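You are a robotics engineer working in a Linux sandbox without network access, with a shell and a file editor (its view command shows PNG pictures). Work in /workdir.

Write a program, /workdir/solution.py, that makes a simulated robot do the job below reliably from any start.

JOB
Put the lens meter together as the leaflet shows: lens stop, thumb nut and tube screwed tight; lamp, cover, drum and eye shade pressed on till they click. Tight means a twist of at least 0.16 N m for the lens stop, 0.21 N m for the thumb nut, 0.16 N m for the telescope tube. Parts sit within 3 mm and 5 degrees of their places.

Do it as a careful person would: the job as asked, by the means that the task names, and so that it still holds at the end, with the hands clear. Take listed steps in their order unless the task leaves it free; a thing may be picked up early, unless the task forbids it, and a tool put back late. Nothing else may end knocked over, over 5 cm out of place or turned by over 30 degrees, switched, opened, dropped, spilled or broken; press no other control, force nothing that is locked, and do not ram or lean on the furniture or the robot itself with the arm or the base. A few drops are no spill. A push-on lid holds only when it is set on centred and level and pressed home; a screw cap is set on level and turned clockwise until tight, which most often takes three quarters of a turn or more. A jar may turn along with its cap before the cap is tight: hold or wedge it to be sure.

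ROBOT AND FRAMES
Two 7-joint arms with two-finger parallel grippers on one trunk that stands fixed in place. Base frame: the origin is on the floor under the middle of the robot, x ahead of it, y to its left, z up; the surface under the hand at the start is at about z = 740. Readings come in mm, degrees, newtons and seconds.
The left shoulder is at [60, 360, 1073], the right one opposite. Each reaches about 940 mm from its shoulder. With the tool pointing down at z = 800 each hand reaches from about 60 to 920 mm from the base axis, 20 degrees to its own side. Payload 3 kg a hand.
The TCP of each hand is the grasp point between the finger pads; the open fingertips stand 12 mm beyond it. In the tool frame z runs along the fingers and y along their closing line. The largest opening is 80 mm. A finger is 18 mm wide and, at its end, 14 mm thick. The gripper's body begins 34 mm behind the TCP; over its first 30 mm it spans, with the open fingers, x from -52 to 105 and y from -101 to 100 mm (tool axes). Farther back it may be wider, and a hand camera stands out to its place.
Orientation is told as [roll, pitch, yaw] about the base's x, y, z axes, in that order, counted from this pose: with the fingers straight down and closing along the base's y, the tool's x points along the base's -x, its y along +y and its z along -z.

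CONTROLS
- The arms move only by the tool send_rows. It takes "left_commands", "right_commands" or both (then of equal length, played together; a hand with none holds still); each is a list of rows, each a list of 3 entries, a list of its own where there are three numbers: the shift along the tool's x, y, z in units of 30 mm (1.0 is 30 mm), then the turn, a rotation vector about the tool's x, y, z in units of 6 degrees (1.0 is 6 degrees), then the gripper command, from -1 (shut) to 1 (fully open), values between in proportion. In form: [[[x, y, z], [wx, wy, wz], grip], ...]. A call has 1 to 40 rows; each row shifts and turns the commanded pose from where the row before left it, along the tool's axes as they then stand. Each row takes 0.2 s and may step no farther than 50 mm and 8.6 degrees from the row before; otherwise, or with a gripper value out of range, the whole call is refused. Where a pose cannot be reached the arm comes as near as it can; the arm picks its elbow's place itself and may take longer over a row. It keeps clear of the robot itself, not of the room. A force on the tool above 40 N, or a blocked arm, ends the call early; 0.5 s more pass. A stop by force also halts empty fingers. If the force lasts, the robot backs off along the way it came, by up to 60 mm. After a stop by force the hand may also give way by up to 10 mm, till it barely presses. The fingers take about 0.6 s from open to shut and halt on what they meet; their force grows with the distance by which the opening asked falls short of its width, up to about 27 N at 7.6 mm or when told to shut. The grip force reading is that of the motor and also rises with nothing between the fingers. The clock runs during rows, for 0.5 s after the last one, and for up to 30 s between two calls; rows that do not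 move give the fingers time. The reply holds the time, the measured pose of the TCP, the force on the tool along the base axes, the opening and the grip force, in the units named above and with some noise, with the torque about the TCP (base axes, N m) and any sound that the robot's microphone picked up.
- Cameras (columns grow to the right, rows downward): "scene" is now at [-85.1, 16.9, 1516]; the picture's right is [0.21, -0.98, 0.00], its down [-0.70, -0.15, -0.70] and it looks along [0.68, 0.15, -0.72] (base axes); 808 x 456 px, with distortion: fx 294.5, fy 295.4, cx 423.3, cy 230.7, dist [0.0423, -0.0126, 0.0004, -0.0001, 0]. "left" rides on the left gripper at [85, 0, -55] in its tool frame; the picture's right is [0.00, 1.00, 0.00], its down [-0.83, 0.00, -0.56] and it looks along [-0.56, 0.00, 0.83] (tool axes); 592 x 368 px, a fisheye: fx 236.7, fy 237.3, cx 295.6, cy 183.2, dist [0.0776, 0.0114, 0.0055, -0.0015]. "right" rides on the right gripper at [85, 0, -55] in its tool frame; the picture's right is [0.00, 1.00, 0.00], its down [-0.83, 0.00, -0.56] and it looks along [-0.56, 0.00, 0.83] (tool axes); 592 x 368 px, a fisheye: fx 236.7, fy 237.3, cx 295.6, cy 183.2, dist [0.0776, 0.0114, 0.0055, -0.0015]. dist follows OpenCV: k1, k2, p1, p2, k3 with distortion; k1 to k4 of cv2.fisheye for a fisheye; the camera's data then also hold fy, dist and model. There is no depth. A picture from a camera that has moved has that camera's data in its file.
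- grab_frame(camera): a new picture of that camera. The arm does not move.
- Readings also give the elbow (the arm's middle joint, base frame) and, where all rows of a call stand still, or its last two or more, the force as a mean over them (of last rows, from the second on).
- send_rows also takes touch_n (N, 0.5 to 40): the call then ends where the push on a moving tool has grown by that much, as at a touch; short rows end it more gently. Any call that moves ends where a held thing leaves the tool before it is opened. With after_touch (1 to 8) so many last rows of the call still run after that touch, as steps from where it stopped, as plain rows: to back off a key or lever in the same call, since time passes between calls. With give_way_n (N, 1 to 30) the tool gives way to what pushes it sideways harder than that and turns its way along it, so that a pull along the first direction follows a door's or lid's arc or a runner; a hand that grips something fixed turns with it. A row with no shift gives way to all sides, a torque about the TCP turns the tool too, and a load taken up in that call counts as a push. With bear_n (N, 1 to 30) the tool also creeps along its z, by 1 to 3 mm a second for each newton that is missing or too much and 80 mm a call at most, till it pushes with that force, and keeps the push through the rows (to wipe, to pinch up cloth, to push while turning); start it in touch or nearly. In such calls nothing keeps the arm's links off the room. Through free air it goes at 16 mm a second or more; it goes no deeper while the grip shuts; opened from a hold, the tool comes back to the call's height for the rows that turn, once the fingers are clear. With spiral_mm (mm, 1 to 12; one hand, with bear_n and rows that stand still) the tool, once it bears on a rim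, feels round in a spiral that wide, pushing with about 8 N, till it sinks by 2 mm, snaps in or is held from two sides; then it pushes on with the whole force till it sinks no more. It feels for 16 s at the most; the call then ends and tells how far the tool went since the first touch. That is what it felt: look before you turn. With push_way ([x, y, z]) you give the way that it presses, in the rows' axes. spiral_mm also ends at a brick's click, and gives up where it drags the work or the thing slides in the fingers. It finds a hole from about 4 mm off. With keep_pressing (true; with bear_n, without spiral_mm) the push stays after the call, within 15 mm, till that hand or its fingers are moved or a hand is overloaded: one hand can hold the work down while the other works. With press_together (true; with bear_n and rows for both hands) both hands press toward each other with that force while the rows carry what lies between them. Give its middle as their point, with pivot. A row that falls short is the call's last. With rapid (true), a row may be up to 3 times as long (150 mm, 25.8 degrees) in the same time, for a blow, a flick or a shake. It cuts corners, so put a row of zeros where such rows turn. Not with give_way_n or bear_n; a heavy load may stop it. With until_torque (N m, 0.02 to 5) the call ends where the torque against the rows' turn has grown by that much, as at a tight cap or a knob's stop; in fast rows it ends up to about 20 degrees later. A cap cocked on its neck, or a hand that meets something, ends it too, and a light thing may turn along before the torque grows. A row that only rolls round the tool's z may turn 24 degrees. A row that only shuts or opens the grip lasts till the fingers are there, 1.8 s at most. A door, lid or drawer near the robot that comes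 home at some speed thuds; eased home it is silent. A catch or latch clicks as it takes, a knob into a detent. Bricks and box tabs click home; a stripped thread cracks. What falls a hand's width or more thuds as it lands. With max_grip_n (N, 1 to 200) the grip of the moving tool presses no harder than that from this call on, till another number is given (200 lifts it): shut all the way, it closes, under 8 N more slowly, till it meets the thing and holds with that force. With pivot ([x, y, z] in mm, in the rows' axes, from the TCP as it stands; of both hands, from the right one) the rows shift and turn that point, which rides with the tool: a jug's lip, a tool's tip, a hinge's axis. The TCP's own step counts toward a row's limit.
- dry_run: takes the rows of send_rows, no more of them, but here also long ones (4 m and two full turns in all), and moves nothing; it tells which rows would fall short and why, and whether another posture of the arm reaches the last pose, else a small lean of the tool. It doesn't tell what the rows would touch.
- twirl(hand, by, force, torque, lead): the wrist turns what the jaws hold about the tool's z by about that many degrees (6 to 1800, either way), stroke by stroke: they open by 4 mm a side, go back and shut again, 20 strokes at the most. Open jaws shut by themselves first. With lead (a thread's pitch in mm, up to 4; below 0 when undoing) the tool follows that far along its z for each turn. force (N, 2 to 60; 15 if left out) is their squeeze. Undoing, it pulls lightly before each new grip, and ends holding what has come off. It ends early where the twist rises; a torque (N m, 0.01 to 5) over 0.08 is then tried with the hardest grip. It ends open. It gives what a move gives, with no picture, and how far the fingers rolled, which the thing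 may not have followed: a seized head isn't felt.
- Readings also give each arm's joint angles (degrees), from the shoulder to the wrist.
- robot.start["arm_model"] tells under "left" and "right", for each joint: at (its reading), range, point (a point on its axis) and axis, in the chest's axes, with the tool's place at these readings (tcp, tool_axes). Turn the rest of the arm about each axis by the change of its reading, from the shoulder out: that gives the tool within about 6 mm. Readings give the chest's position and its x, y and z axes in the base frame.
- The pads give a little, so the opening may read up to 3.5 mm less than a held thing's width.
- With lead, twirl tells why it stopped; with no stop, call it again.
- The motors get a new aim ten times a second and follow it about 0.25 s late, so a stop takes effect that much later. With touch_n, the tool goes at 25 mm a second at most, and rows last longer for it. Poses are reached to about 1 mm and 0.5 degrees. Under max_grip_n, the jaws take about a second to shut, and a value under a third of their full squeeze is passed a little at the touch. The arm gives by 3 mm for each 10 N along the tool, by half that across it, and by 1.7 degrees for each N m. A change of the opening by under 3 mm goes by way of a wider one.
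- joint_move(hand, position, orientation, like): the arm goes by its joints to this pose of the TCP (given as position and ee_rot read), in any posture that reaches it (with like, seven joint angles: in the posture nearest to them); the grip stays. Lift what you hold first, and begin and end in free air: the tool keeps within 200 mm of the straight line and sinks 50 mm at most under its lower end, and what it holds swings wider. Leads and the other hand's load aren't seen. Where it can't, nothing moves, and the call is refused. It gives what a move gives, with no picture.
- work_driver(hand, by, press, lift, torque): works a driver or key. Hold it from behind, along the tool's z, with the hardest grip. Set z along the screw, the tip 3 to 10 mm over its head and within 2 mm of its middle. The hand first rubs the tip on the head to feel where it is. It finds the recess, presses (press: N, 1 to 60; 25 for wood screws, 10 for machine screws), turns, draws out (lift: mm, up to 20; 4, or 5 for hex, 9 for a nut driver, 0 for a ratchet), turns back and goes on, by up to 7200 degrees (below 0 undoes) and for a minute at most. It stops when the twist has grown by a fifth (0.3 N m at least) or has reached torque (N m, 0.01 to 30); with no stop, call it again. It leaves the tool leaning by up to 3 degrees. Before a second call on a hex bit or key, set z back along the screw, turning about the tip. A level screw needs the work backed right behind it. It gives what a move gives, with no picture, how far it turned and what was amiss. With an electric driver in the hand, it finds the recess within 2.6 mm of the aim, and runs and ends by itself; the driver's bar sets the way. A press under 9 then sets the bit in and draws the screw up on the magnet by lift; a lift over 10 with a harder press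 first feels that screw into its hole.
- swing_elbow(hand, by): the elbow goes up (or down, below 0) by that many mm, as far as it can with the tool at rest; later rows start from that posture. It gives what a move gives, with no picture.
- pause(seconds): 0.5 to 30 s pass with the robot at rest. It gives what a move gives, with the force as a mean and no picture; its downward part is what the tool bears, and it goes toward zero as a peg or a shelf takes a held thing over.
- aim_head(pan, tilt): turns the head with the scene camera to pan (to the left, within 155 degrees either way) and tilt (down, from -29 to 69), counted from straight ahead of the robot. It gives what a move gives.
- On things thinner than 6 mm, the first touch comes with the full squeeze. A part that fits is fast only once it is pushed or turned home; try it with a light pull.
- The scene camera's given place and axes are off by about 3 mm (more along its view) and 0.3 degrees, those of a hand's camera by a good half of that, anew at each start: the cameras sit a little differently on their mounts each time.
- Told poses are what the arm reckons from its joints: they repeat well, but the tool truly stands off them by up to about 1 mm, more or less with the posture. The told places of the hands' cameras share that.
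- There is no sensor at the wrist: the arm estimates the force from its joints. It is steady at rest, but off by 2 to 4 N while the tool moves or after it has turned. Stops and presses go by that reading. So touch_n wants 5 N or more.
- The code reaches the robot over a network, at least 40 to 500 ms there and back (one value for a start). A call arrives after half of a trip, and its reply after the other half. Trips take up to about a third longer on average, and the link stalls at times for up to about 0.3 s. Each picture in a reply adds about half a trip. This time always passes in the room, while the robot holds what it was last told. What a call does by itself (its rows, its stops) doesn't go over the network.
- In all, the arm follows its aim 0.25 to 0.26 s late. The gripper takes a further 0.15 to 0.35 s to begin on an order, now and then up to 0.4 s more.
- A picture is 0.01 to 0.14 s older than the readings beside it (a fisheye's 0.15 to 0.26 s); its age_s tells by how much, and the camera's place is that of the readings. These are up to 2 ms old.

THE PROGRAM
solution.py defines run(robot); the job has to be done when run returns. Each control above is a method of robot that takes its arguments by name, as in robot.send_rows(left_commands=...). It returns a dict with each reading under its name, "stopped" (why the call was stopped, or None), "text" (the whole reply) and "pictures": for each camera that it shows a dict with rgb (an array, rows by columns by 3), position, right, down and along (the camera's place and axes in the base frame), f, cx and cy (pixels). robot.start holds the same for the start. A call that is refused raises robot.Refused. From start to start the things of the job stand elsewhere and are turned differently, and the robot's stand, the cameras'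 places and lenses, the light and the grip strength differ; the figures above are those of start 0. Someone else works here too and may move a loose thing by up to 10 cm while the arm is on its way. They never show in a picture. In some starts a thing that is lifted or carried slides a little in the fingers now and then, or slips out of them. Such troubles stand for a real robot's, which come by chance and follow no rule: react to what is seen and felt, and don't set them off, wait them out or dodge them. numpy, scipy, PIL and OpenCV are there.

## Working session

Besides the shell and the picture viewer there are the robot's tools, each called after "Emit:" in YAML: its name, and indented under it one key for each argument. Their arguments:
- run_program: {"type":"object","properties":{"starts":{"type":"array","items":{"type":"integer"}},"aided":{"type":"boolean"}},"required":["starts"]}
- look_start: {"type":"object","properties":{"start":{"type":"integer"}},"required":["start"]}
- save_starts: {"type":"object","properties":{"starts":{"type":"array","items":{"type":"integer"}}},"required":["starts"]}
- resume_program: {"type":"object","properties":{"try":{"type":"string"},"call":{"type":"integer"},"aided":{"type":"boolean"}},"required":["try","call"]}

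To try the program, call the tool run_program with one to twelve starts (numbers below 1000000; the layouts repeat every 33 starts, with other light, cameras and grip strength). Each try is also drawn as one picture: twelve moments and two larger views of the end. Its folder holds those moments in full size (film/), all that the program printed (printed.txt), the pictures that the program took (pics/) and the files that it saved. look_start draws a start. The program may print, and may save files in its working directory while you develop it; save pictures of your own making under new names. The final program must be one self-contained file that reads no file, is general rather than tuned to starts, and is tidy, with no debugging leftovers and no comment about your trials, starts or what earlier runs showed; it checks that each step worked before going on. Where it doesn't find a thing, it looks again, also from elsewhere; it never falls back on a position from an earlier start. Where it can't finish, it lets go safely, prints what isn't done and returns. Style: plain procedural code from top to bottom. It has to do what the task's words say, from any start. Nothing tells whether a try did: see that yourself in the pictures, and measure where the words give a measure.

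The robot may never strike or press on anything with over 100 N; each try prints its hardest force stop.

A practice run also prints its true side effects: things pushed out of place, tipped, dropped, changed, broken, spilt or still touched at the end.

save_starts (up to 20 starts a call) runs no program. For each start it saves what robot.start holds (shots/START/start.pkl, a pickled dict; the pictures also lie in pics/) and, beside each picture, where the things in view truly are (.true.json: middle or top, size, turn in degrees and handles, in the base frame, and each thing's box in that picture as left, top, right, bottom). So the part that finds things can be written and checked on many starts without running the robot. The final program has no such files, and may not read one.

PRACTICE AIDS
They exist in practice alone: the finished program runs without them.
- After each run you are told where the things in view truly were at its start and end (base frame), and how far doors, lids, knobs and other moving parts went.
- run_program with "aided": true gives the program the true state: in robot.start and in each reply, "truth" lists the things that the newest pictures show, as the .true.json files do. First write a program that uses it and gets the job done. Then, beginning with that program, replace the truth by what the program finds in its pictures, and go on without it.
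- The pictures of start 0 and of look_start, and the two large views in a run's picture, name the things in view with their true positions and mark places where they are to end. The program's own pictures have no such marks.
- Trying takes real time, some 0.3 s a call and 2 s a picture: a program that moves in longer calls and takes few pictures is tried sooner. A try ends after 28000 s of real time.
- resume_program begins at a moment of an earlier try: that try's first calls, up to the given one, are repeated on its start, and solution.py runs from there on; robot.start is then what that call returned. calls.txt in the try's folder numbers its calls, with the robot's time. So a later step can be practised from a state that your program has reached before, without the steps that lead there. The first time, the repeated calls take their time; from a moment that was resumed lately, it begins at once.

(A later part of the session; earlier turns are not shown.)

View /workdir/tmp/a.png

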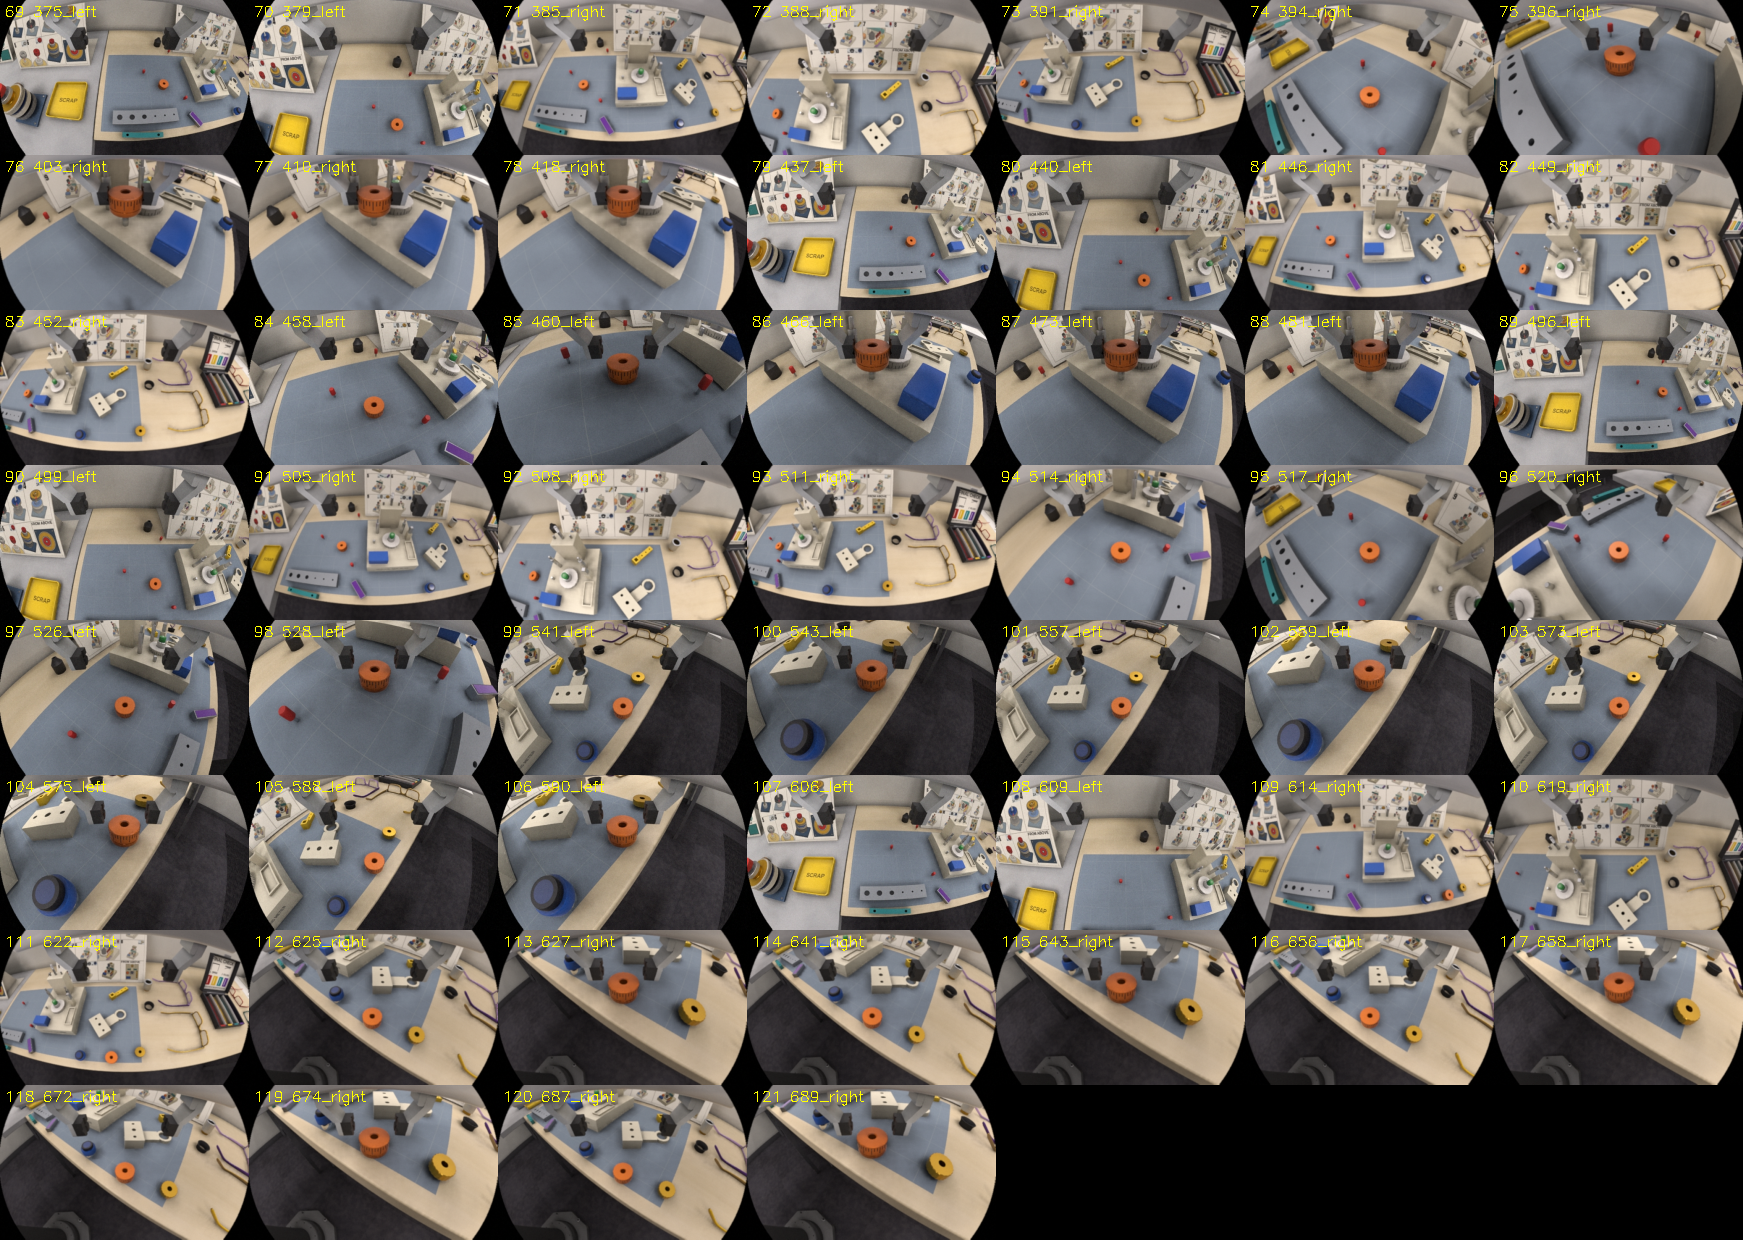

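```bash
cd /workdir && cat src/f_plan.py; cat dev/build.py; ls dev
```

```text
# ---------------------------------------------------------------- the leaflet's steps

# The part, its seat in the base's frame, and the height at which it first meets the meter.
STEPS = [
    ("lamp", (0, -7, 52), 65),
    ("battery", (-54, -69, 9), 43),
    ("battery", (-32, -69, 9), 43),
    ("wheel", (0, -7, 40), 77),
    ("cover", (-43, -69, 40), 59),
    ("drum", (-54, -11, 40), 51),
    ("stop", (0, -7, 53), 77),
    ("table", (0, 30, 88), 102),
    ("pad", (58, -42, 40), 45),
    ("arm", (58, 5, 72), 97),
    ("pin", (58, -23, 72), 84),
    ("pin", (58, -42, 72), 84),
    ("pin", (58, -61, 72), 84),
    ("bridge", (0, 71, 124.5), 167),
    ("nut", (0, 71, 150.5), 167),
    ("tube", (0, -7, 125), 134),
    ("eyepiece", (0, -7, 157), 170),
    ("shade", (0, -7, 183), 189),
]
PRESSED = {"lamp", "cover", "drum", "shade"}

# For each thread: the twist in N m that makes it tight, its length in turns, and the
# grips in N that run it down and that finish it.
THREADS = {"stop": (0.16, 3, 10, 15), "nut": (0.21, 6.3, 17, 32), "tube": (0.16, 3, 10, 15)}

# How far a felt twist may be off, and the least twist that slipping fingers give for each N of grip.
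TWIST_NOISE = 0.15
TWIST_PER_NEWTON = 0.0075

# How far over its seat a part is let go: a thread is yet to be turned, and the others sink
# by themselves. The shade is pressed on only afterwards, since the eyepiece under it is loose.
LET_GO = {"battery": 15, "wheel": 8, "stop": 6, "nut": 8, "tube": 6, "shade": 2.5}

# The changes of aim, as yaw, x and y, with which a part is offered till it goes in. The shade
# gets shifts in place of a feeling spiral, which would snap it on while it is still held.
TWITCHES = [(0, 0, 0), (0.6, 0, 0), (-0.6, 0, 0)]
SHADE_TWITCHES = [(0, 0, 0), (0, -1.5, 0), (0, 1.5, 0), (0, 0, -1.5), (0, 0, 1.5)]

# How far the fingers stand apart to press on a part that has no top in its middle.
STRADDLE = {"wheel": 38, "arm": 13, "bridge": 20, "nut": 14, "tube": 20, "shade": 26}

# Where a part is held: x, y, least and greatest height, the closing line and the width there.
GRIPS = {
    "lamp": [(0, 0, 15, 24, "y", 16)],
    "battery": [(0, 0, 36, 48, "y", 14)],
    "wheel": [(0, 0, 3, 12, "y", 56)],
    "cover": [(x, 0, 7, 23, "y", 29) for x in (0, -18, 18)] + [(0, 0, 7, 23, "x", 53)],
    "drum": [(0, 0, 7, 20, "y", 33)],
    "stop": [(0, 0, 16, 29, "y", 33)],
    "table": [(x, 0, 3, 18, "y", 14) for x in (0, -25, 25, -45, 45, -48, 48)]
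    + [(x, 0, 0, 18, "z", 18) for x in (0, -45, 45)],
    "pad": [(0, y, 6.6, 14, "x", 18) for y in (0, -10, 10)] + [(0, y, 2, 14, "x", 18) for y in (0, -21, 21)]
    + [(0, 0, low, 14, "y", 56) for low in (2, 6.6)],
    "arm": [(0, 0, 2.5, 20, "x", 20), (0, -30, 2.5, 12, "x", 16), (0, -64, 2.5, 12, "x", 16),
            (0, 0, 13.2, 20, "y", 20), (0, -30, 0, 12, "z", 12), (0, -64, 0, 12, "z", 12)],
    "pin": [(0, 0, 13.5, 25.6, "y", 10)],
    "bridge": [(0, 0, 12, 26, "y", 42), (0, -5, 10, 26, "x", 72), (0, -38, 2, 10, "x", 32),
               (0, -78, 2, 10, "x", 40)],
    "tube": [(0, 0, 24, 45, "y", 32)],
    "nut": [(0, 0, 3, 15, "y", 29.5)],
    "eyepiece": [(0, 0, 15.5, 26, "y", 29.6)],
    "shade": [(0, 0, 2.5, 15, "y", 38)],
}

# Further holds, by which a part is only turned over or moved to more room.
SPARE_GRIPS = {
    "lamp": [(0, 0, 0, 24, "z", 24)],
    "battery": [(0, 0, 0, 12, "y", 14), (0, 0, 0, 48, "z", 48)],
    "wheel": [(-20, 0, 0, 12, "z", 12)],
    "cover": [(x, y, 0, 22.8, "z", 22.8) for x, y in ((0, -9), (0, 9), (-21, 0), (21, 0))],
    "drum": [(-5, 0, 0, 20, "z", 20)],
    "stop": [(0, 0, 0, 13, "y", 33), (-4, 0, 0, 45, "z", 45)],
    "pad": [(0, y, 0, 14.6, "z", 14.6) for y in (0, -21, 21)],
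    "pin": [(0, 0, 0, 25.6, "z", 25.6)],
    "bridge": [(x, -10, 0, 26, "z", 26) for x in (-26, 26)],
    "tube": [(0, 0, 9, 22, "y", 32), (-8, 0, 0, 45, "z", 45)],
    "nut": [(-3, 0, 0, 15, "z", 15)],
    "eyepiece": [(-4, 0, 0, 32, "z", 32)],
    "shade": [(-14, 0, 0, 15, "z", 15)],
}
CLOSING = {"x": turn(z=90), "y": np.eye(4), "z": turn(x=90)}

# The hand leans about its closing line by these angles from any side of a part.
LEANS = (0, 8, 16, 24, 32, 41, 49, 58, 66, 74, 82)
SLANTS = list(itertools.product((-32, -24, -16, -8, 0, 8, 16, 24, 32), (-25, 0, 25)))

# The lines of the mat, by their x, on which parts are set down.
MAT_LINES = range(-110, 130, 15)

NO_MOVE = {"costs": [np.inf], "least": 0}

# ---------------------------------------------------------------- choosing grips


def spins(count):
    return np.array([turn(z=360 * i / count) for i in range(count)])


def like_poses(kind, pose):
    """The poses in which a part looks as it does in this one, with the same side up."""
    if abs(pose[2, 2]) < 0.99 or kind in LOPSIDED:
        return pose[None]
    return pose @ spins(36 if kind in ROUND else 2)


def meets(kind, pose, opening):
    """Whether the hand, at a pose in a part's frame and open so far, meets that part."""
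    across, along, deep = carry(inverse(pose), corners(kind)).T
    return np.any((deep < -31) | ((abs(across) < 10) & (abs(along) > opening / 2) & (deep < 12.5)))


def grip_cost(kind, grip, hold):
    """A cost that grows as the pads cover less of a hold; infinite if they cover too little."""
    x, y, low, high, _, width = hold
    across, _, deep = carry(inverse(grip), np.linspace((x, y, low), (x, y, high), 40)).T
    covered = np.mean((abs(across) < 9) & (abs(deep - 2.5) < 9.5)) * (high - low)
    lever = np.linalg.norm(middle(kind)[:2] - [x, y])
    return np.inf if covered < 4 else max(0, 9 - covered) / 2 + lever / 20 + max(0, width - 56) / 8


def grips(kind, source, target, seats=False, slants=((0, 0),)):
    """The ways to hold a part from above in two poses, of which the second may be its seat, as a table of columns.

    "grip" is the tool's pose in the part's frame. "onset" is the same before the fingers shut; it
    differs by a slant, a roll and a swivel, that the part gives in to as it is squeezed.
    """
    found, leans = [], np.add.outer((0, 90, 180, 270), LEANS).ravel()
    x, y, low, high, *line = GRIPS[kind][0]
    spare = [] if seats else SPARE_GRIPS.get(kind, []) + [(x, y, low + off, high + off, *line) for off in (-7, 7)]
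    for hold, flip, lean in itertools.product(GRIPS[kind] + spare, (0, 180), leans):
        x, y, low, high, closing, width = hold
        centre = shift(x, y, (low + high) / 2)
        facing = CLOSING[closing] @ turn(z=flip) @ turn(y=lean) @ DOWN
        axes = np.array([(pose @ facing)[2, :3] for pose in (source, target)])
        if np.any(abs(axes[:, 1]) > (0.65, 0.22)) or axes[:, 2].max() > -0.1:
            continue
        tilt = np.degrees(np.arccos(np.minimum(1, -axes[:, 2]))).mean()
        shallow = seats or (target[2, 2] > 0.99 and meets(kind, centre @ facing, width + 2))
        for roll, swivel in slants:
            up, skew = source[2, :3], np.hypot(roll, swivel * (not even(kind, source)))
            slant = centre @ turn(*up * swivel) @ turn(*np.cross(up, facing[:3, 1]) * roll) @ inverse(centre)
            grip, opening = centre @ facing, min(80, width + 9 + 4 * round(skew / 10))
            tips = lattice((-9, 9), (-opening / 2 - 14, opening / 2 + 14), 12)
            for pose, bent, least in 2 * [(source, slant, -99), (target, np.eye(4), low if shallow else -99)]:
                floor = max((corners(kind) @ pose[2, :3]).min() + 1.3, least)
                lift = max(0, floor - (carry(bent @ grip, tips) @ pose[2, :3]).min())
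                grip = shift(*pose[2, :3] * lift / np.cos(np.radians(roll))) @ grip
            shut = carry(slant @ grip, lattice((-9, 9), (-width / 2, width / 2), 12)) @ up
            if roll and shut.min(0).max() > max(np.dot([(x, y, low + 1.5), (x, y, high - 1.5)], up)):
                continue
            cost = grip_cost(kind, grip, hold) + tilt / 13 + skew / 4 + 4 * (hold in spare)
            if cost < np.inf and not meets(kind, grip, width + 2) and not meets(kind, slant @ grip, opening):
                found.append((grip, slant @ grip, width, opening, cost))
    return dict(zip(("grip", "onset", "width", "opening", "cost"), map(np.array, zip(*found))))


def holds(maps, poses, tools, openings):
    """What it costs each hand to have each of the tool poses, given in a part's frame, at each pose of the part."""
    tools = poses.reshape(-1, 4, 4) @ tools[:, None]
    costs = np.zeros((len(HANDS), *tools.shape[:2]))
    for opening in set(openings):
        some = np.broadcast_to((openings == opening)[:, None], tools.shape[:2])
        costs[:, some] = crowding(maps, tools[some], opening)
    free = np.isfinite(costs[0])
    if free.any():
        costs[:, free] += [strain(hand, maps, tools[free]) for hand in HANDS]
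    return costs.reshape(*costs.shape[:2], *poses.shape[:2])


def cheapest(choices, costs, count):
    costs = costs.min((0, 2, 3)) + choices["cost"]
    kept = costs.argsort()[:np.clip(np.isfinite(costs).sum(), 1, count)]
    return {name: column[kept] for name, column in choices.items()}


def best_move(kind, maps, sources, targets, onward, slants=((0, 0),)):
    """The cheapest way to take a part from a source to a target, and what it costs from each source.

    Both are rows of like poses; onward is the cost that remains from each target, or None at the seat.
    """
    choices = grips(kind, sources[0, 0], targets[0, 0], onward is None, slants)
    if not choices:
        return dict(NO_MOVE, costs=np.full(len(sources), np.inf))
    if len(sources) == 1 < len(targets):
        choices = cheapest(choices, holds(maps, sources, choices["onset"], choices["opening"]), 16)
    if len(targets) == 1 < len(sources):
        choices = cheapest(choices, holds(maps, targets, choices["grip"], choices["width"] + 6), 16)
    puts = holds(maps, targets, choices["grip"], choices["width"] + 6) + choices["cost"][:, None, None]
    steepness = np.degrees(np.arccos(np.clip(-choices["grip"][:, 2, 2], -1, 1)))
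    puts += np.maximum(0, steepness - 40)[:, None, None] / 2 if onward is None else onward[:, None]
    costs = holds(maps, sources, choices["onset"], choices["opening"]) + puts.min((2, 3), keepdims=True)
    costs[int(NOW["hand"] == "left")] += 0.3
    hand, grip, *source = np.unravel_index(costs.argmin(), costs.shape)
    return {"costs": costs.min((0, 1, 3)), "least": puts.min(), "hand": HANDS[hand], "seats": onward is None,
            "from": sources[tuple(source)], "to": targets.reshape(-1, 4, 4)[puts[hand, grip].argmin()],
            **{name: column[grip] for name, column in choices.items()}}


def free_spots(kind, maps, xs, count):
    """The roomiest places for a part on the lines of the mat with these x."""
    spots = carry(NOW["mat"], lattice(xs, np.arange(-330, 331, 15))).reshape(-1, 3)
    room, tall = [cv2.distanceTransform(np.uint8(maps[0] <= TABLE_Z + height), cv2.DIST_L2, 3)[cells(spots)]
                  for height in (1, 60)]
    room -= np.linalg.norm(corners(kind) - middle(kind), axis=1).max()
    merit = np.minimum(room, 60) / 20 + np.minimum(tall, 150) / 40 - np.where(room < 8, np.inf, 0)
    for hand in HANDS:
        reach = np.linalg.norm(spots - shoulder(hand), axis=1)
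        merit -= np.clip(reach - 720, 0, 150) / 100 + np.maximum(520 - reach, 0) / 50
    found = []
    while len(found) < count and np.isfinite(merit.max()):
        found.append(spots[merit.argmax()])
        merit[np.linalg.norm(spots - found[-1], axis=1) < 130] = -np.inf
    return found


def spread_over(kind, rest, spots):
    """Rows of like poses for a part in a rest, on each of the spots and turned every way."""
    rest = shift(*-carry(rest, middle(kind))[:2]) @ rest
    yaws = spins(36)[:36 // len(like_poses(kind, rest)):2]
    return np.array([like_poses(kind, shift(*spot) @ yaw @ rest) for spot in spots for yaw in yaws])


def stations(kind, pose, maps):
    """Where a part may be set down on its way, upright first: for each rest, rows of like poses."""
    standing_up, *lying = rests(kind)
    spots, useful = free_spots(kind, maps, MAT_LINES, 3), [standing_up]
    if pose[2, 2] < 0.8:
        spots = spots[:2] + free_spots(kind, maps, [-136], 2)
        if not grips(kind, pose, standing_up):
            useful += [rest for rest in lying if grips(kind, rest, standing_up) and grips(kind, pose, rest)]
        useful.append(max(lying, key=lambda rest: rest[2, :3] @ pose[2, :3]))
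    return [spread_over(kind, rest, spots) for rest in useful if spots]


def cost_of(move):
    return move["costs"][0]


def plan(part, seat, due=True, leeway=0):
    """The best move of a part: to its seat if it is due, or to a rest from where it gets there; else None."""
    kind, pose, maps = part["kind"], part["pose"], relief(part, leeway)
    here = like_poses(kind, pose)[None]
    goals = [(like_poses(kind, NOW["base"] @ shift(*seat) @ shift(z=LET_GO.get(kind, 0)))[None], None)]
    lies_flat = nearest_rest(kind, pose)[2, :3] @ pose[2, :3] > 0.9995
    best = best_move(kind, maps, here, *goals[0]) if due and lies_flat else NO_MOVE
    if not cost_of(best) < min(best["least"] + 5, 11):
        for there in stations(kind, pose, maps):
            goals.append((there, 3 + np.min([best_move(kind, maps, there, *goal)["costs"] for goal in goals], 0)))
            best = min(best, best_move(kind, maps, here, *goals[-1]), key=cost_of)
    if cost_of(best) > 24 and goals[1:]:
        best = min(best, best_move(kind, maps, here, *goals[-1], SLANTS), key=cost_of)
    return best if cost_of(best) < np.inf else None


# ---------------------------------------------------------------- getting at a hemmed-in part


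def pushers(opening, height):
    """Tool poses with one finger at the origin, to push a thing of this height along x; and what they cost."""
    poses, costs, both = [], [], fingers(opening)
    for side, yaw, roll, lean in itertools.product((-1, 1), range(0, 360, 15), (0, 20, 34), range(-48, 49, 8)):
        facing = turn(z=yaw) @ turn(x=-side * roll) @ turn(y=lean) @ DOWN
        finger = carry(facing, both[side * both[:, 1] > 0])
        finger = finger[finger[:, 2] < finger[:, 2].min() + height]
        front = finger[finger[:, 0] > finger[:, 0].max() - 1].mean(0)
        poses.append(shift(*-front[:2], 2 - finger[:, 2].min()) @ facing)
        costs.append(2 * (yaw % 90 > 0) + np.hypot(roll, lean) / 13)
    return np.array(poses), np.array(costs)


def plan_shove(part):
    """The best way to slide a part with a finger to a more open place of the bench, or None."""
    kind, pose, maps, with_part = part["kind"], part["pose"], relief(but=part), relief()
    points = np.linspace(corners(kind), middle(kind), 12).reshape(-1, 3)
    inner, centre = carry(pose, points - 3 * np.sign(points - middle(kind))), carry(pose, middle(kind))
    hemmed = cv2.GaussianBlur(np.clip(abs(maps[0] - TABLE_Z), 0, 100), (0, 0), 60)
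    least, best = np.inf, None
    for opening in (2, 80):
        poses, awkward = pushers(opening, carry(pose, points)[:, 2].max() - TABLE_Z)
        for frame in shift(*centre[:2], TABLE_Z) @ spins(24):
            ahead, aside, _ = carry(inverse(frame) @ pose, points).T
            starts = frame @ shift(ahead[abs(aside) < 12].min() - 5) @ poses
            costs = np.tile(crowding(with_part, starts, opening), (len(HANDS), 1))
            for distance in range(0, 101, 10):
                step, free = shift(*frame[:3, 0] * distance), np.isfinite(costs).any(0)
                blocked = abs(maps[0][cells(carry(step, inner))] - TABLE_Z).max() > 1
                if blocked or not free.any() or not on_bench(carry(step, centre)):
                    break
                there = [trouble(hand, maps, step @ starts[free], opening) for hand in HANDS]
                costs[:, free] = np.maximum(costs[:, free], there)
                gain = hemmed[cells(centre)] - hemmed[cells(carry(step, centre))]
                totals = costs + awkward + distance / 30 - gain
                if gain > 2 and distance > 20 and totals.min() < least:
                    hand, start = np.unravel_index(totals.argmin(), totals.shape)
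                    least = totals.min()
                    best = {"hand": HANDS[hand], "opening": opening, "start": starts[start], "step": step}
    return best
"""build.py [final] | [resume RUN N] [+extra.py]"""
import glob, sys, re
a=[x for x in sys.argv[1:] if not x.startswith('+')]; extra=[x[1:] for x in sys.argv[1:] if x.startswith('+')]
src='\n\n'.join(open(f).read().strip('\n')+'\n' for f in sorted(glob.glob('/workdir/src/[a-z]_*.py')))
if a[:1]==['final']:
    out=[];ded=None
    for l in src.split('\n'):
        ind=len(l)-len(l.lstrip())
        if ded is not None and l.strip() and ind<=ded: ded=None
        if l.endswith('#dbg'):
            if l.strip().startswith('if not resumed'): ded=ind
            continue
        out.append(l[4:] if ded is not None else l)
    src='\n'.join(out)
else:
    for e in extra: src+='\n\n'+open('/workdir/dev/'+e).read()
    src+=open('/workdir/dev/debug.py').read()
    if a[:1]==['resume']:
        src+=f"\nRESUME_N={a[2]}\nRESUME="+repr(open(glob.glob(f'/workdir/runs/{a[1]}*/ck_{a[2]}.pkl')[0],'rb').read())+'\n'
if a[:1]==['resume']:
    import pickle; src+='LEAF=np.array(%s)\n'%pickle.load(open('/workdir/tmp/leafrel.pkl','rb'))[int(a[1].split('start')[-1])%33].tolist()
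compile(src,'solution.py','exec'); open('/workdir/solution.py','w').write(src); print(len(src.split('\n')),'lines')
_e.py
_t.py
_t2.py
build.py
c.py
cases.py
debug.py
drop.py
ed.py
env.py
f2.py
f3.py
f4.py
fitbase.py
fitparts.py
geo.py
h1.py
ins.py
last.py
lib0.py
lint.py
mkcases.py
mock.py
mv0.py
n1.py
np1.py
nut.py
p1.py
pics.py
q.py
show.py
sl.py
sum.sh
t1.py
t10.py
t11.py
t12.py
t13.py
t14.py
t15.py
t16.py
t17.py
t18.py
t2.py
t3.py
t4.py
t5.py
t6.py
t7.py
t8.py
t9.py
top.py
u1.py
u2.py
u3.py
u5.py
u6.py
u7.py
v.py
w1.py
w2.py
x1.py
x10.py
x2.py
x3.py
x4.py
x5.py
x6.py
x7.py
x8.py
x9.py
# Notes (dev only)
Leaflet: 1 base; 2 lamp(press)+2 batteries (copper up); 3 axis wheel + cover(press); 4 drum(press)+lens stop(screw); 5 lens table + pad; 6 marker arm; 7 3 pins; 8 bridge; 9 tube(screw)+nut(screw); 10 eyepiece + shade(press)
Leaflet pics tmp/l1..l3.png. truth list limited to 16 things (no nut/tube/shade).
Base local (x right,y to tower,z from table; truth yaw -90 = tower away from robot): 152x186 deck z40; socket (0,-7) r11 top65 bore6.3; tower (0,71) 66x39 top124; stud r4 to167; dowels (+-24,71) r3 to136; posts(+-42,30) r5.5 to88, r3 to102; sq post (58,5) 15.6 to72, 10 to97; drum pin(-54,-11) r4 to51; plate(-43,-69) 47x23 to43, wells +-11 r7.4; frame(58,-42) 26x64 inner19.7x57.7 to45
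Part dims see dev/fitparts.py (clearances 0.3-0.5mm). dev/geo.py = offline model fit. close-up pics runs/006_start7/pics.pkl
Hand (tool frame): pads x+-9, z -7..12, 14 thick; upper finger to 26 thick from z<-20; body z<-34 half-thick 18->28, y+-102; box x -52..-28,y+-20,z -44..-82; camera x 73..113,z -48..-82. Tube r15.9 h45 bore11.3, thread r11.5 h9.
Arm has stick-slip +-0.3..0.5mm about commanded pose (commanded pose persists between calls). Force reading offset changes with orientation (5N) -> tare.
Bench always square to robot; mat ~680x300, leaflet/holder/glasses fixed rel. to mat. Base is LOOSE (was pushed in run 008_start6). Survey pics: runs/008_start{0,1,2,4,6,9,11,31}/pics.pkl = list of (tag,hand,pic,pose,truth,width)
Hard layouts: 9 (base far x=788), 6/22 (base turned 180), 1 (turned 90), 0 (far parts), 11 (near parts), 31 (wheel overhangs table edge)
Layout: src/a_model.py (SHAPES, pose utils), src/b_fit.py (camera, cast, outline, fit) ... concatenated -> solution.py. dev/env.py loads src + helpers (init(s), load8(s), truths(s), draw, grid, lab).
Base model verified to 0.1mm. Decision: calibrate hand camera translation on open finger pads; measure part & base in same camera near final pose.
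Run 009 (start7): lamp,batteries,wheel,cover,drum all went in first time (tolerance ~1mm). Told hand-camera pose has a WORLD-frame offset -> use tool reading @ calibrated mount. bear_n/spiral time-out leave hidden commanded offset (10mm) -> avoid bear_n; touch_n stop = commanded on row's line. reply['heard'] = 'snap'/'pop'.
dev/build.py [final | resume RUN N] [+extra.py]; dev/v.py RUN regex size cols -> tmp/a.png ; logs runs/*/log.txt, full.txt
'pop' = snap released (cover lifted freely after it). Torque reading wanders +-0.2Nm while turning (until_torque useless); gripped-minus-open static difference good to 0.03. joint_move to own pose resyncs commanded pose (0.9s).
Stop: lead 2mm, rests at z58.5, home z53 after ~1050deg; 12N grip slips at ~0.27Nm. Table OK at first go. Fingertip press 6N gave 'snap' on cover.
Planner NONE cases (hand body vs base/leaflet): 5,6,11,12,18,20,22,25,29 arm; 8,14 pad; 10 cover; 11 drum; 21 battery/table; 24,25,29 pin; 29,30 table; 25 eyepiece (dev/t8.py S.. ; dev/t11.py S:kind draws). Ideas: shallow grips, skewed grips, roll, push, move base.
```

```bash
cd /workdir && python - <<'E'
import cv2,glob,numpy as np
fs=sorted(glob.glob('runs/035_start191/pics/*.png'),key=lambda f:int(f.split('/')[-1].split('_')[0]))
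ims=[]
for i in (42,48,49,50,51,52,53,54,55,56,94,95):
    im=cv2.imread(fs[i])[::-1,::-1].copy()
    l=np.log(im.astype(float)+10); m=((l[...,2]-l[...,1]>0.4)&(l[...,1]-l[...,0]>0.3)).astype(np.uint8)
    n,lab,st,c=cv2.connectedComponentsWithStats(m); k=1+st[1:,4].argmax()
    r=max(45,int(max(st[k,2:4])*0.75))
    p=cv2.getRectSubPix(im,(2*r,2*r),tuple(map(float,c[k])))
    p=cv2.resize(p,(360,360),interpolation=cv2.INTER_CUBIC); cv2.putText(p,str(i),(4,20),0,0.7,(0,255,255),2); ims.append(p)
cv2.imwrite('tmp/b.png',np.vstack([np.hstack(ims[i:i+4]) for i in range(0,12,4)]))
E
```

```text
(no output)
```

View /workdir/tmp/b.png

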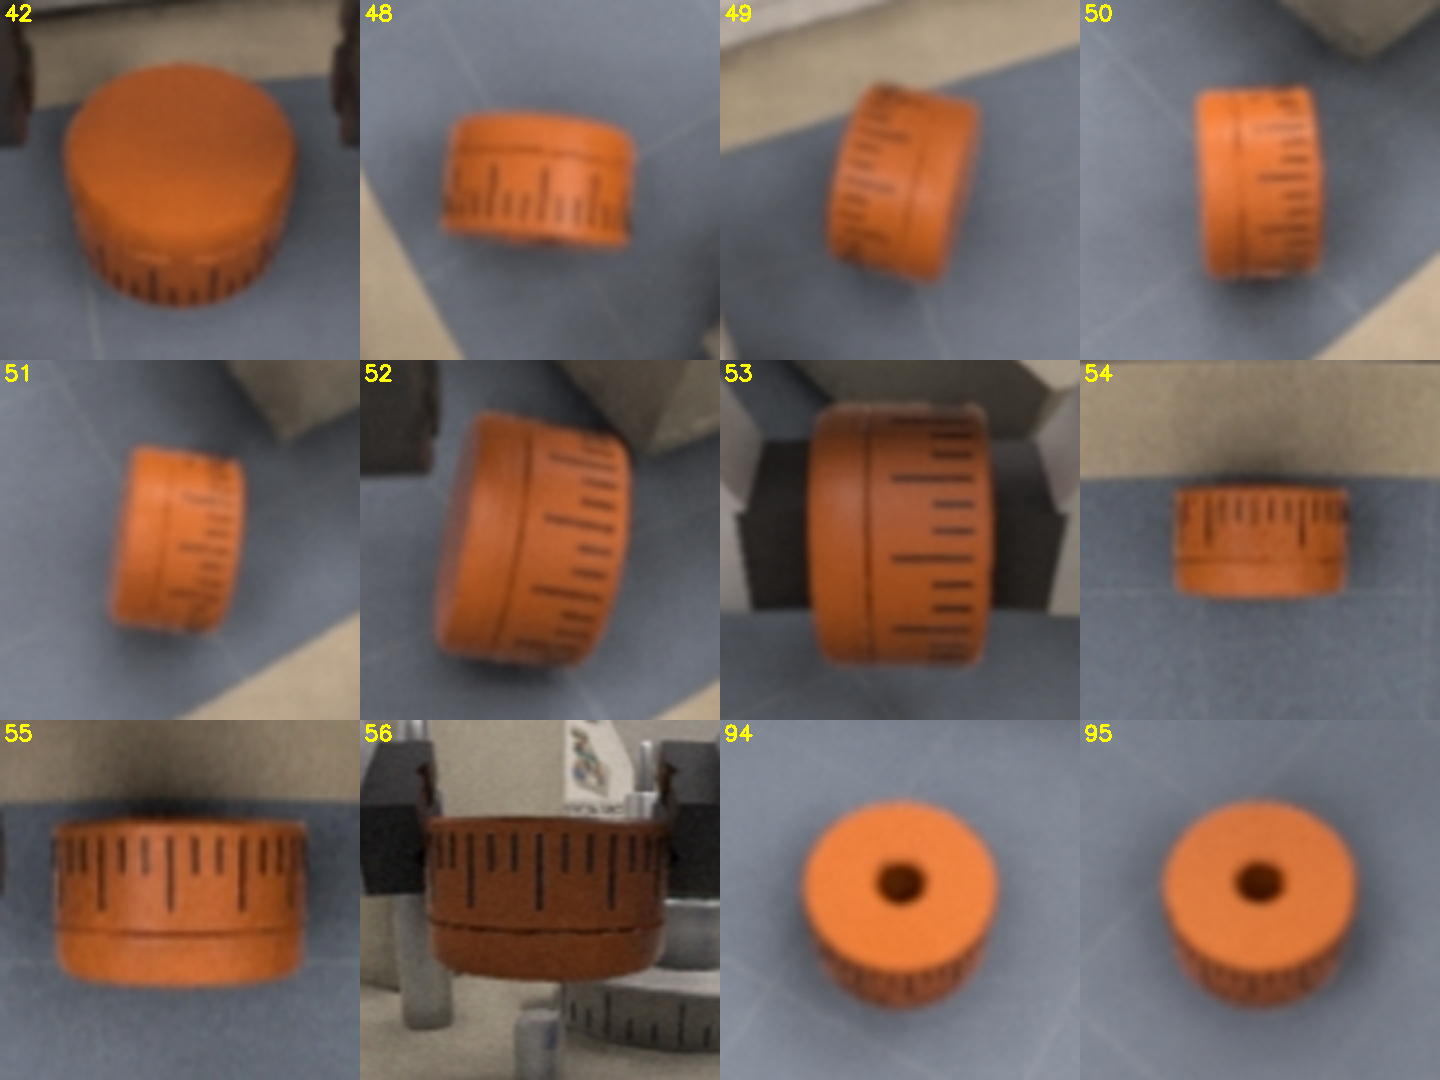

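```bash
cd /workdir; cat dev/t17.py; echo ------; cat dev/u5.py; echo ------; cat dev/env.py; echo -----; cat dev/cases.py; echo ----; cat dev/u6.py; nproc; grep -n "def forget" -A6 src/*.py
```

```text
"""t17.py RUN: replay survey from final-build pictures"""
from t14 import *
def pic(f):
    j=json.load(open(f[:-3]+'json')); name=f.split('_')[-1][:-4]; j['rgb']=cv2.imread(f)[...,::-1]
    if 'f' not in j: j['f']=j['fx']
    return make_view(name,j,told_pose(j)@inverse(NOW['mount'][name]),80)
def replay(run):
    global overview
    s=int(run.split('start')[-1])%33; init(s)
    fs=sorted(glob.glob(f'/workdir/runs/{run}/pics/*.png'),key=lambda f:int(f.split('/')[-1].split('_')[0]))
    V=[pic(f) for f in fs[:8]]
    import env; env.overview=lambda: V[3:8]; env.take_stock=lambda v: print('wanted',wanted()); env.note_part=env.checkpoint=note; env.DEV={'n':0}
    survey(V[:3]); return s,V,fs
if __name__=='__main__':
    s,V,fs=replay(sys.argv[1])
    L=inverse(NOW['mat'])@NOW['leaflets'][0]; R=pickle.load(open('/workdir/tmp/leafrel.pkl','rb'))[s]
    print('leaf',L[:2,3],yaw_of(L),'ref',R[:2,3],yaw_of(R),'base',NOW['base'][:3,3],yaw_of(NOW['base']),'mat',NOW['mat'][:2,3])
    for p in NOW['loose']: print(p['kind'],p['pose'][:2,3].round(),end='; ')
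    pickle.dump({k:v for k,v in NOW.items() if k!='robot'},open('/workdir/tmp/replay.pkl','wb'))
------
"""u5.py HALF [only-none]: planner coverage on the drop set"""
from u3 import *
from t14 import brief
import env
def setup(c):
    state(c['run'],c['n']); NOW.update(creases={},placed=None,failed={h:[] for h in HANDS},traces=[])
    s,P,_=best(c); k=c['kind']; NOW['loose']=[p for p in NOW['loose'] if not p.get('fake')]
    if s<0.48: return None
    p=dict(kind=k,pose=P); NOW['loose'].append(p); return p
if __name__=='__main__':
  out=[]
  for i,c in enumerate(U):
    if i%2!=int(sys.argv[1]) or (sys.argv[2:] and str(i) not in sys.argv[2:]): continue
    p=setup(c)
    if p is None: print(i,c['kind'],'UNSEEN',flush=True); continue
    k=c['kind']; seat=next(s[1] for s in STEPS if s[0]==k and (k,s[1]) not in NOW['fitted']); t=time.time()
    m=plan(p,seat); mid=carry(p['pose'],middle(k))
    print(i,brief(k,m),'mat',carry(inverse(NOW['mat']),mid).round(),'base',carry(inverse(NOW['base']),mid).round(),'up',p['pose'][2,:3],len(NOW['fitted']),round(time.time()-t),flush=True)
------
import glob, pickle, json, sys, os, time
for _f in sorted(glob.glob('/workdir/src/[a-z]_*.py')): exec(compile(open(_f).read(), _f, 'exec'))
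np.set_printoptions(precision=2, suppress=True, linewidth=170)
def grid(ims, n):
    h=max(i.shape[0] for i in ims); w=max(i.shape[1] for i in ims)
    ims=[cv2.copyMakeBorder(np.ascontiguousarray(i),0,h-i.shape[0],0,w-i.shape[1],cv2.BORDER_CONSTANT) for i in ims]
    while len(ims)%n: ims.append(np.zeros_like(ims[0]))
    return np.vstack([np.hstack(ims[i:i+n]) for i in range(0,len(ims),n)])
def lab(im,t):
    im=np.ascontiguousarray(im); cv2.putText(im,str(t),(3,14),0,0.45,(0,0,0),3); cv2.putText(im,str(t),(3,14),0,0.45,(0,255,255),1); return im
def rd(r,h):
    T=shift(*r[h+'_position']); T[:3,:3]=Rotation.from_euler('xyz',r[h+'_ee_rot'],degrees=True).as_matrix(); return T@DOWN
KIND={'meter base':'base','battery':'battery','axis wheel':'wheel','marker pad':'pad','lens table':'table','marker arm':'arm','marker pin':'pin','telescope bridge':'bridge','eyepiece':'eyepiece','battery cover':'cover','target lamp':'lamp','lens stop':'stop','power drum':'drum','thumb nut':'nut'}
def true_pose(t):
    k=KIND[t['name']]
    return k, shift(t['centre'][0],t['centre'][1],t['foot_top_z'][0])@turn(z=t['yaw'])@shift(0,{'arm':33,'bridge':38.5}.get(k,0))
def truths(s):
    th={(t['name'],tuple(t['centre'])):t for f in glob.glob(f'/workdir/shots/{s%33}/pics/*.true.json') for t in json.load(open(f))['things']}
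    return [true_pose(t) for t in th.values()]
def init(s):
    import types
    d=pickle.load(open(f'/workdir/shots/{s}/start.pkl','rb')); NOW.clear()
    return d,wake(types.SimpleNamespace(start=d))
def load8(s):
    def T(p,R):
        M=shift(*p); M[:3,:3]=R; return M
    return [dict(make_view(h,p,T(*q) if q else NOW['chest'],w),tag=t) for t,h,p,q,_,w in pickle.load(open(f'/workdir/runs/008_start{s}/pics.pkl','rb'))]
def draw(view,items,size=None,pad=8,screens=None,z=2):
    uvs=[outline(view,s,T,[own_hand(view)] if screens is None else screens)[1] for s,T in items]
    uv=np.vstack(uvs+[np.zeros((0,2))]); lo=np.zeros(2,int); hi=np.array(view['rgb'].shape[1::-1])
    if size and len(uv):
        lo=np.maximum(uv.min(0)-pad,0).astype(int); hi=(uv.max(0)+pad).astype(int)
    if size: z=size/max(hi-lo)
    im=cv2.resize(np.uint8(view['rgb'])[lo[1]:hi[1],lo[0]:hi[0],::-1],None,fx=z,fy=z,interpolation=cv2.INTER_CUBIC)
    for u in (uv-lo+0.5)*z-0.5: cv2.circle(im,tuple((u*16).astype(int)),9,(255,0,255),-1,cv2.LINE_AA,4)
    return np.ascontiguousarray(im[::-1,::-1])
S8=(0,1,2,4,6,9,11,31)
def note(*a,**k): pass
note_reply=note_view=note_miss=show=note
def world(s):
    "room from start pictures + truth"
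    d,vs=init(s); NOW['mat']=pickle.load(open('/workdir/tmp/rooms.pkl','rb'))[s][0]
    NOW['reading']=d; NOW['chest']=shift(*d['chest position']); NOW['arms']={h:dict(d['arm_model'][h],tool=inverse(NOW['chest'])@tool(h)) for h in HANDS}
    tr=truths(s); NOW['base']=[T for k,T in tr if k=='base'][0]; NOW['loose']=[dict(kind=k,pose=T) for k,T in tr if k!='base']; NOW['fitted']=[]; NOW['hand']='left'; fix_leaf(s)
class Views(dict):
    def __getitem__(self,n):
        v=dict.__getitem__(self,n); return dict(v,rgb=np.float32(cv2.imdecode(v['rgb'],1)))
def load(run):
    d=glob.glob(f'/workdir/runs/{run}')[0]; V=Views(); f=open(d+'/views.bin','rb')
    try:
        while 1: v=pickle.load(f); V[v['n']]=v
    except EOFError: pass
    _,S,N=pickle.load(open(d+'/views.pkl','rb')); NOW.clear(); NOW.update(N,creases={}); return V,S
def state(run,n):
    d=glob.glob(f'/workdir/runs/{run}')[0]; k=max(m for m in [int(f.split('_')[-1][:-4]) for f in glob.glob(d+'/ck_*')] if m<=n)
    NOW.update(pickle.load(open(f'{d}/ck_{k}.pkl','rb'))[0])
    if 'leaflets' not in pickle.load(open(f'{d}/ck_{k}.pkl','rb'))[0]: fix_leaf(int(d.split('start')[-1]))
def fix_leaf(s):
    note_mat(NOW['mat']); NOW['leaflets'][0]=NOW['mat']@pickle.load(open('/workdir/tmp/leafrel.pkl','rb'))[s%33]
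-----
from env import *
import re
def cases(run):
    out=[];c=None
    for l in open(f'/workdir/runs/{run}/log.txt'):
        w=l.split()
        if l.startswith('CASE'): c=dict(run=run,n=int(w[1]),kind=w[2],true=None,found=None,end=10**6,points=[]); out.append(c)
        elif c is None: continue
        elif l.startswith('TRUE') and 'array' in l: c['true']=np.array(eval(re.search(r'array\((\[.*?\])',l)[1]))
        elif l.startswith('  inspect') and c['end']>10**5: c['points'].append(np.array(l.split('[')[1].split(']')[0].split(),float))
        elif l.startswith('found '+c['kind']): c['found']=l[6:].strip()
        elif re.match(r'\w+ #\d+ t=',l) and c['end']>10**5: c['end']=int(w[1][1:])
    return out
RUNS=sorted(r.split('/')[-1] for r in glob.glob('/workdir/runs/018*'))
def close_views(V,c):
    p=c['points'][-1]; ns=[n for n in sorted(V) if c['n']<n<=c['end'] and dict.__getitem__(V,n)['width']>75]
    ns=[n for n in ns if np.linalg.norm(carry(inverse(dict.__getitem__(V,n)['tool']),p)[:2])<6]
    return [V[n] for n in ns[-3:]]
def crop(v,p,r,size,items=()):
    u=to_pixels(v,p); rr=r*v['f']/np.linalg.norm(eye_pose(v)[:3,3]-p); z=size/2/rr; M=np.array([[-z,0,size/2+z*u[0]],[0,-z,size/2+z*u[1]]])
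    im=cv2.warpAffine(np.uint8(v['rgb'])[...,::-1],M,(size,size),flags=cv2.INTER_CUBIC)
    for s,P in items:
        for q in outline(v,s,P,[own_hand(v),(solids_of('base'),NOW['base'])])[1]@M[:,:2].T+M[:,2]: cv2.circle(im,tuple((q*16).astype(int)),7,(255,0,255),-1,cv2.LINE_AA,4)
    return im
def centre(k,P): q=carry(P,corners(k)); return (q.min(0)+q.max(0))/2
----
"""u6.py ids : plan with the neighbours taken away"""
from u5 import *
for i in map(int,sys.argv[1:]):
    c=U[i]; p=setup(c); k=c['kind']; seat=next(s[1] for s in STEPS if s[0]==k)
    near=[(q['kind'],round(apart(q['pose'],p['pose'])[0])) for q in NOW['loose'] if q is not p and apart(q['pose'],p['pose'])[0]<70]
    NOW['loose']=[q for q in NOW['loose'] if q is p or apart(q['pose'],p['pose'])[0]>110]
    m=plan(p,seat); mid=carry(p['pose'],middle(k))
    print(i,brief(k,m),'mat',carry(inverse(NOW['mat']),mid).round(),'base',carry(inverse(NOW['base']),mid).round(),'axis',(inverse(NOW['base'])@p['pose'])[:3,2],near,flush=True)
2
src/d_room.py:22:def forget(part):
src/d_room.py-23-    """Strike a part from the loose ones, and keep a trace of where it was."""
src/d_room.py-24-    NOW["loose"] = [other for other in NOW["loose"] if other is not part]
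src/d_room.py-25-    NOW["traces"].insert(0, (part["kind"], carry(part["pose"], middle(part["kind"]))))
src/d_room.py-26-
src/d_room.py-27-
src/d_room.py-28-def slices(solid):
```

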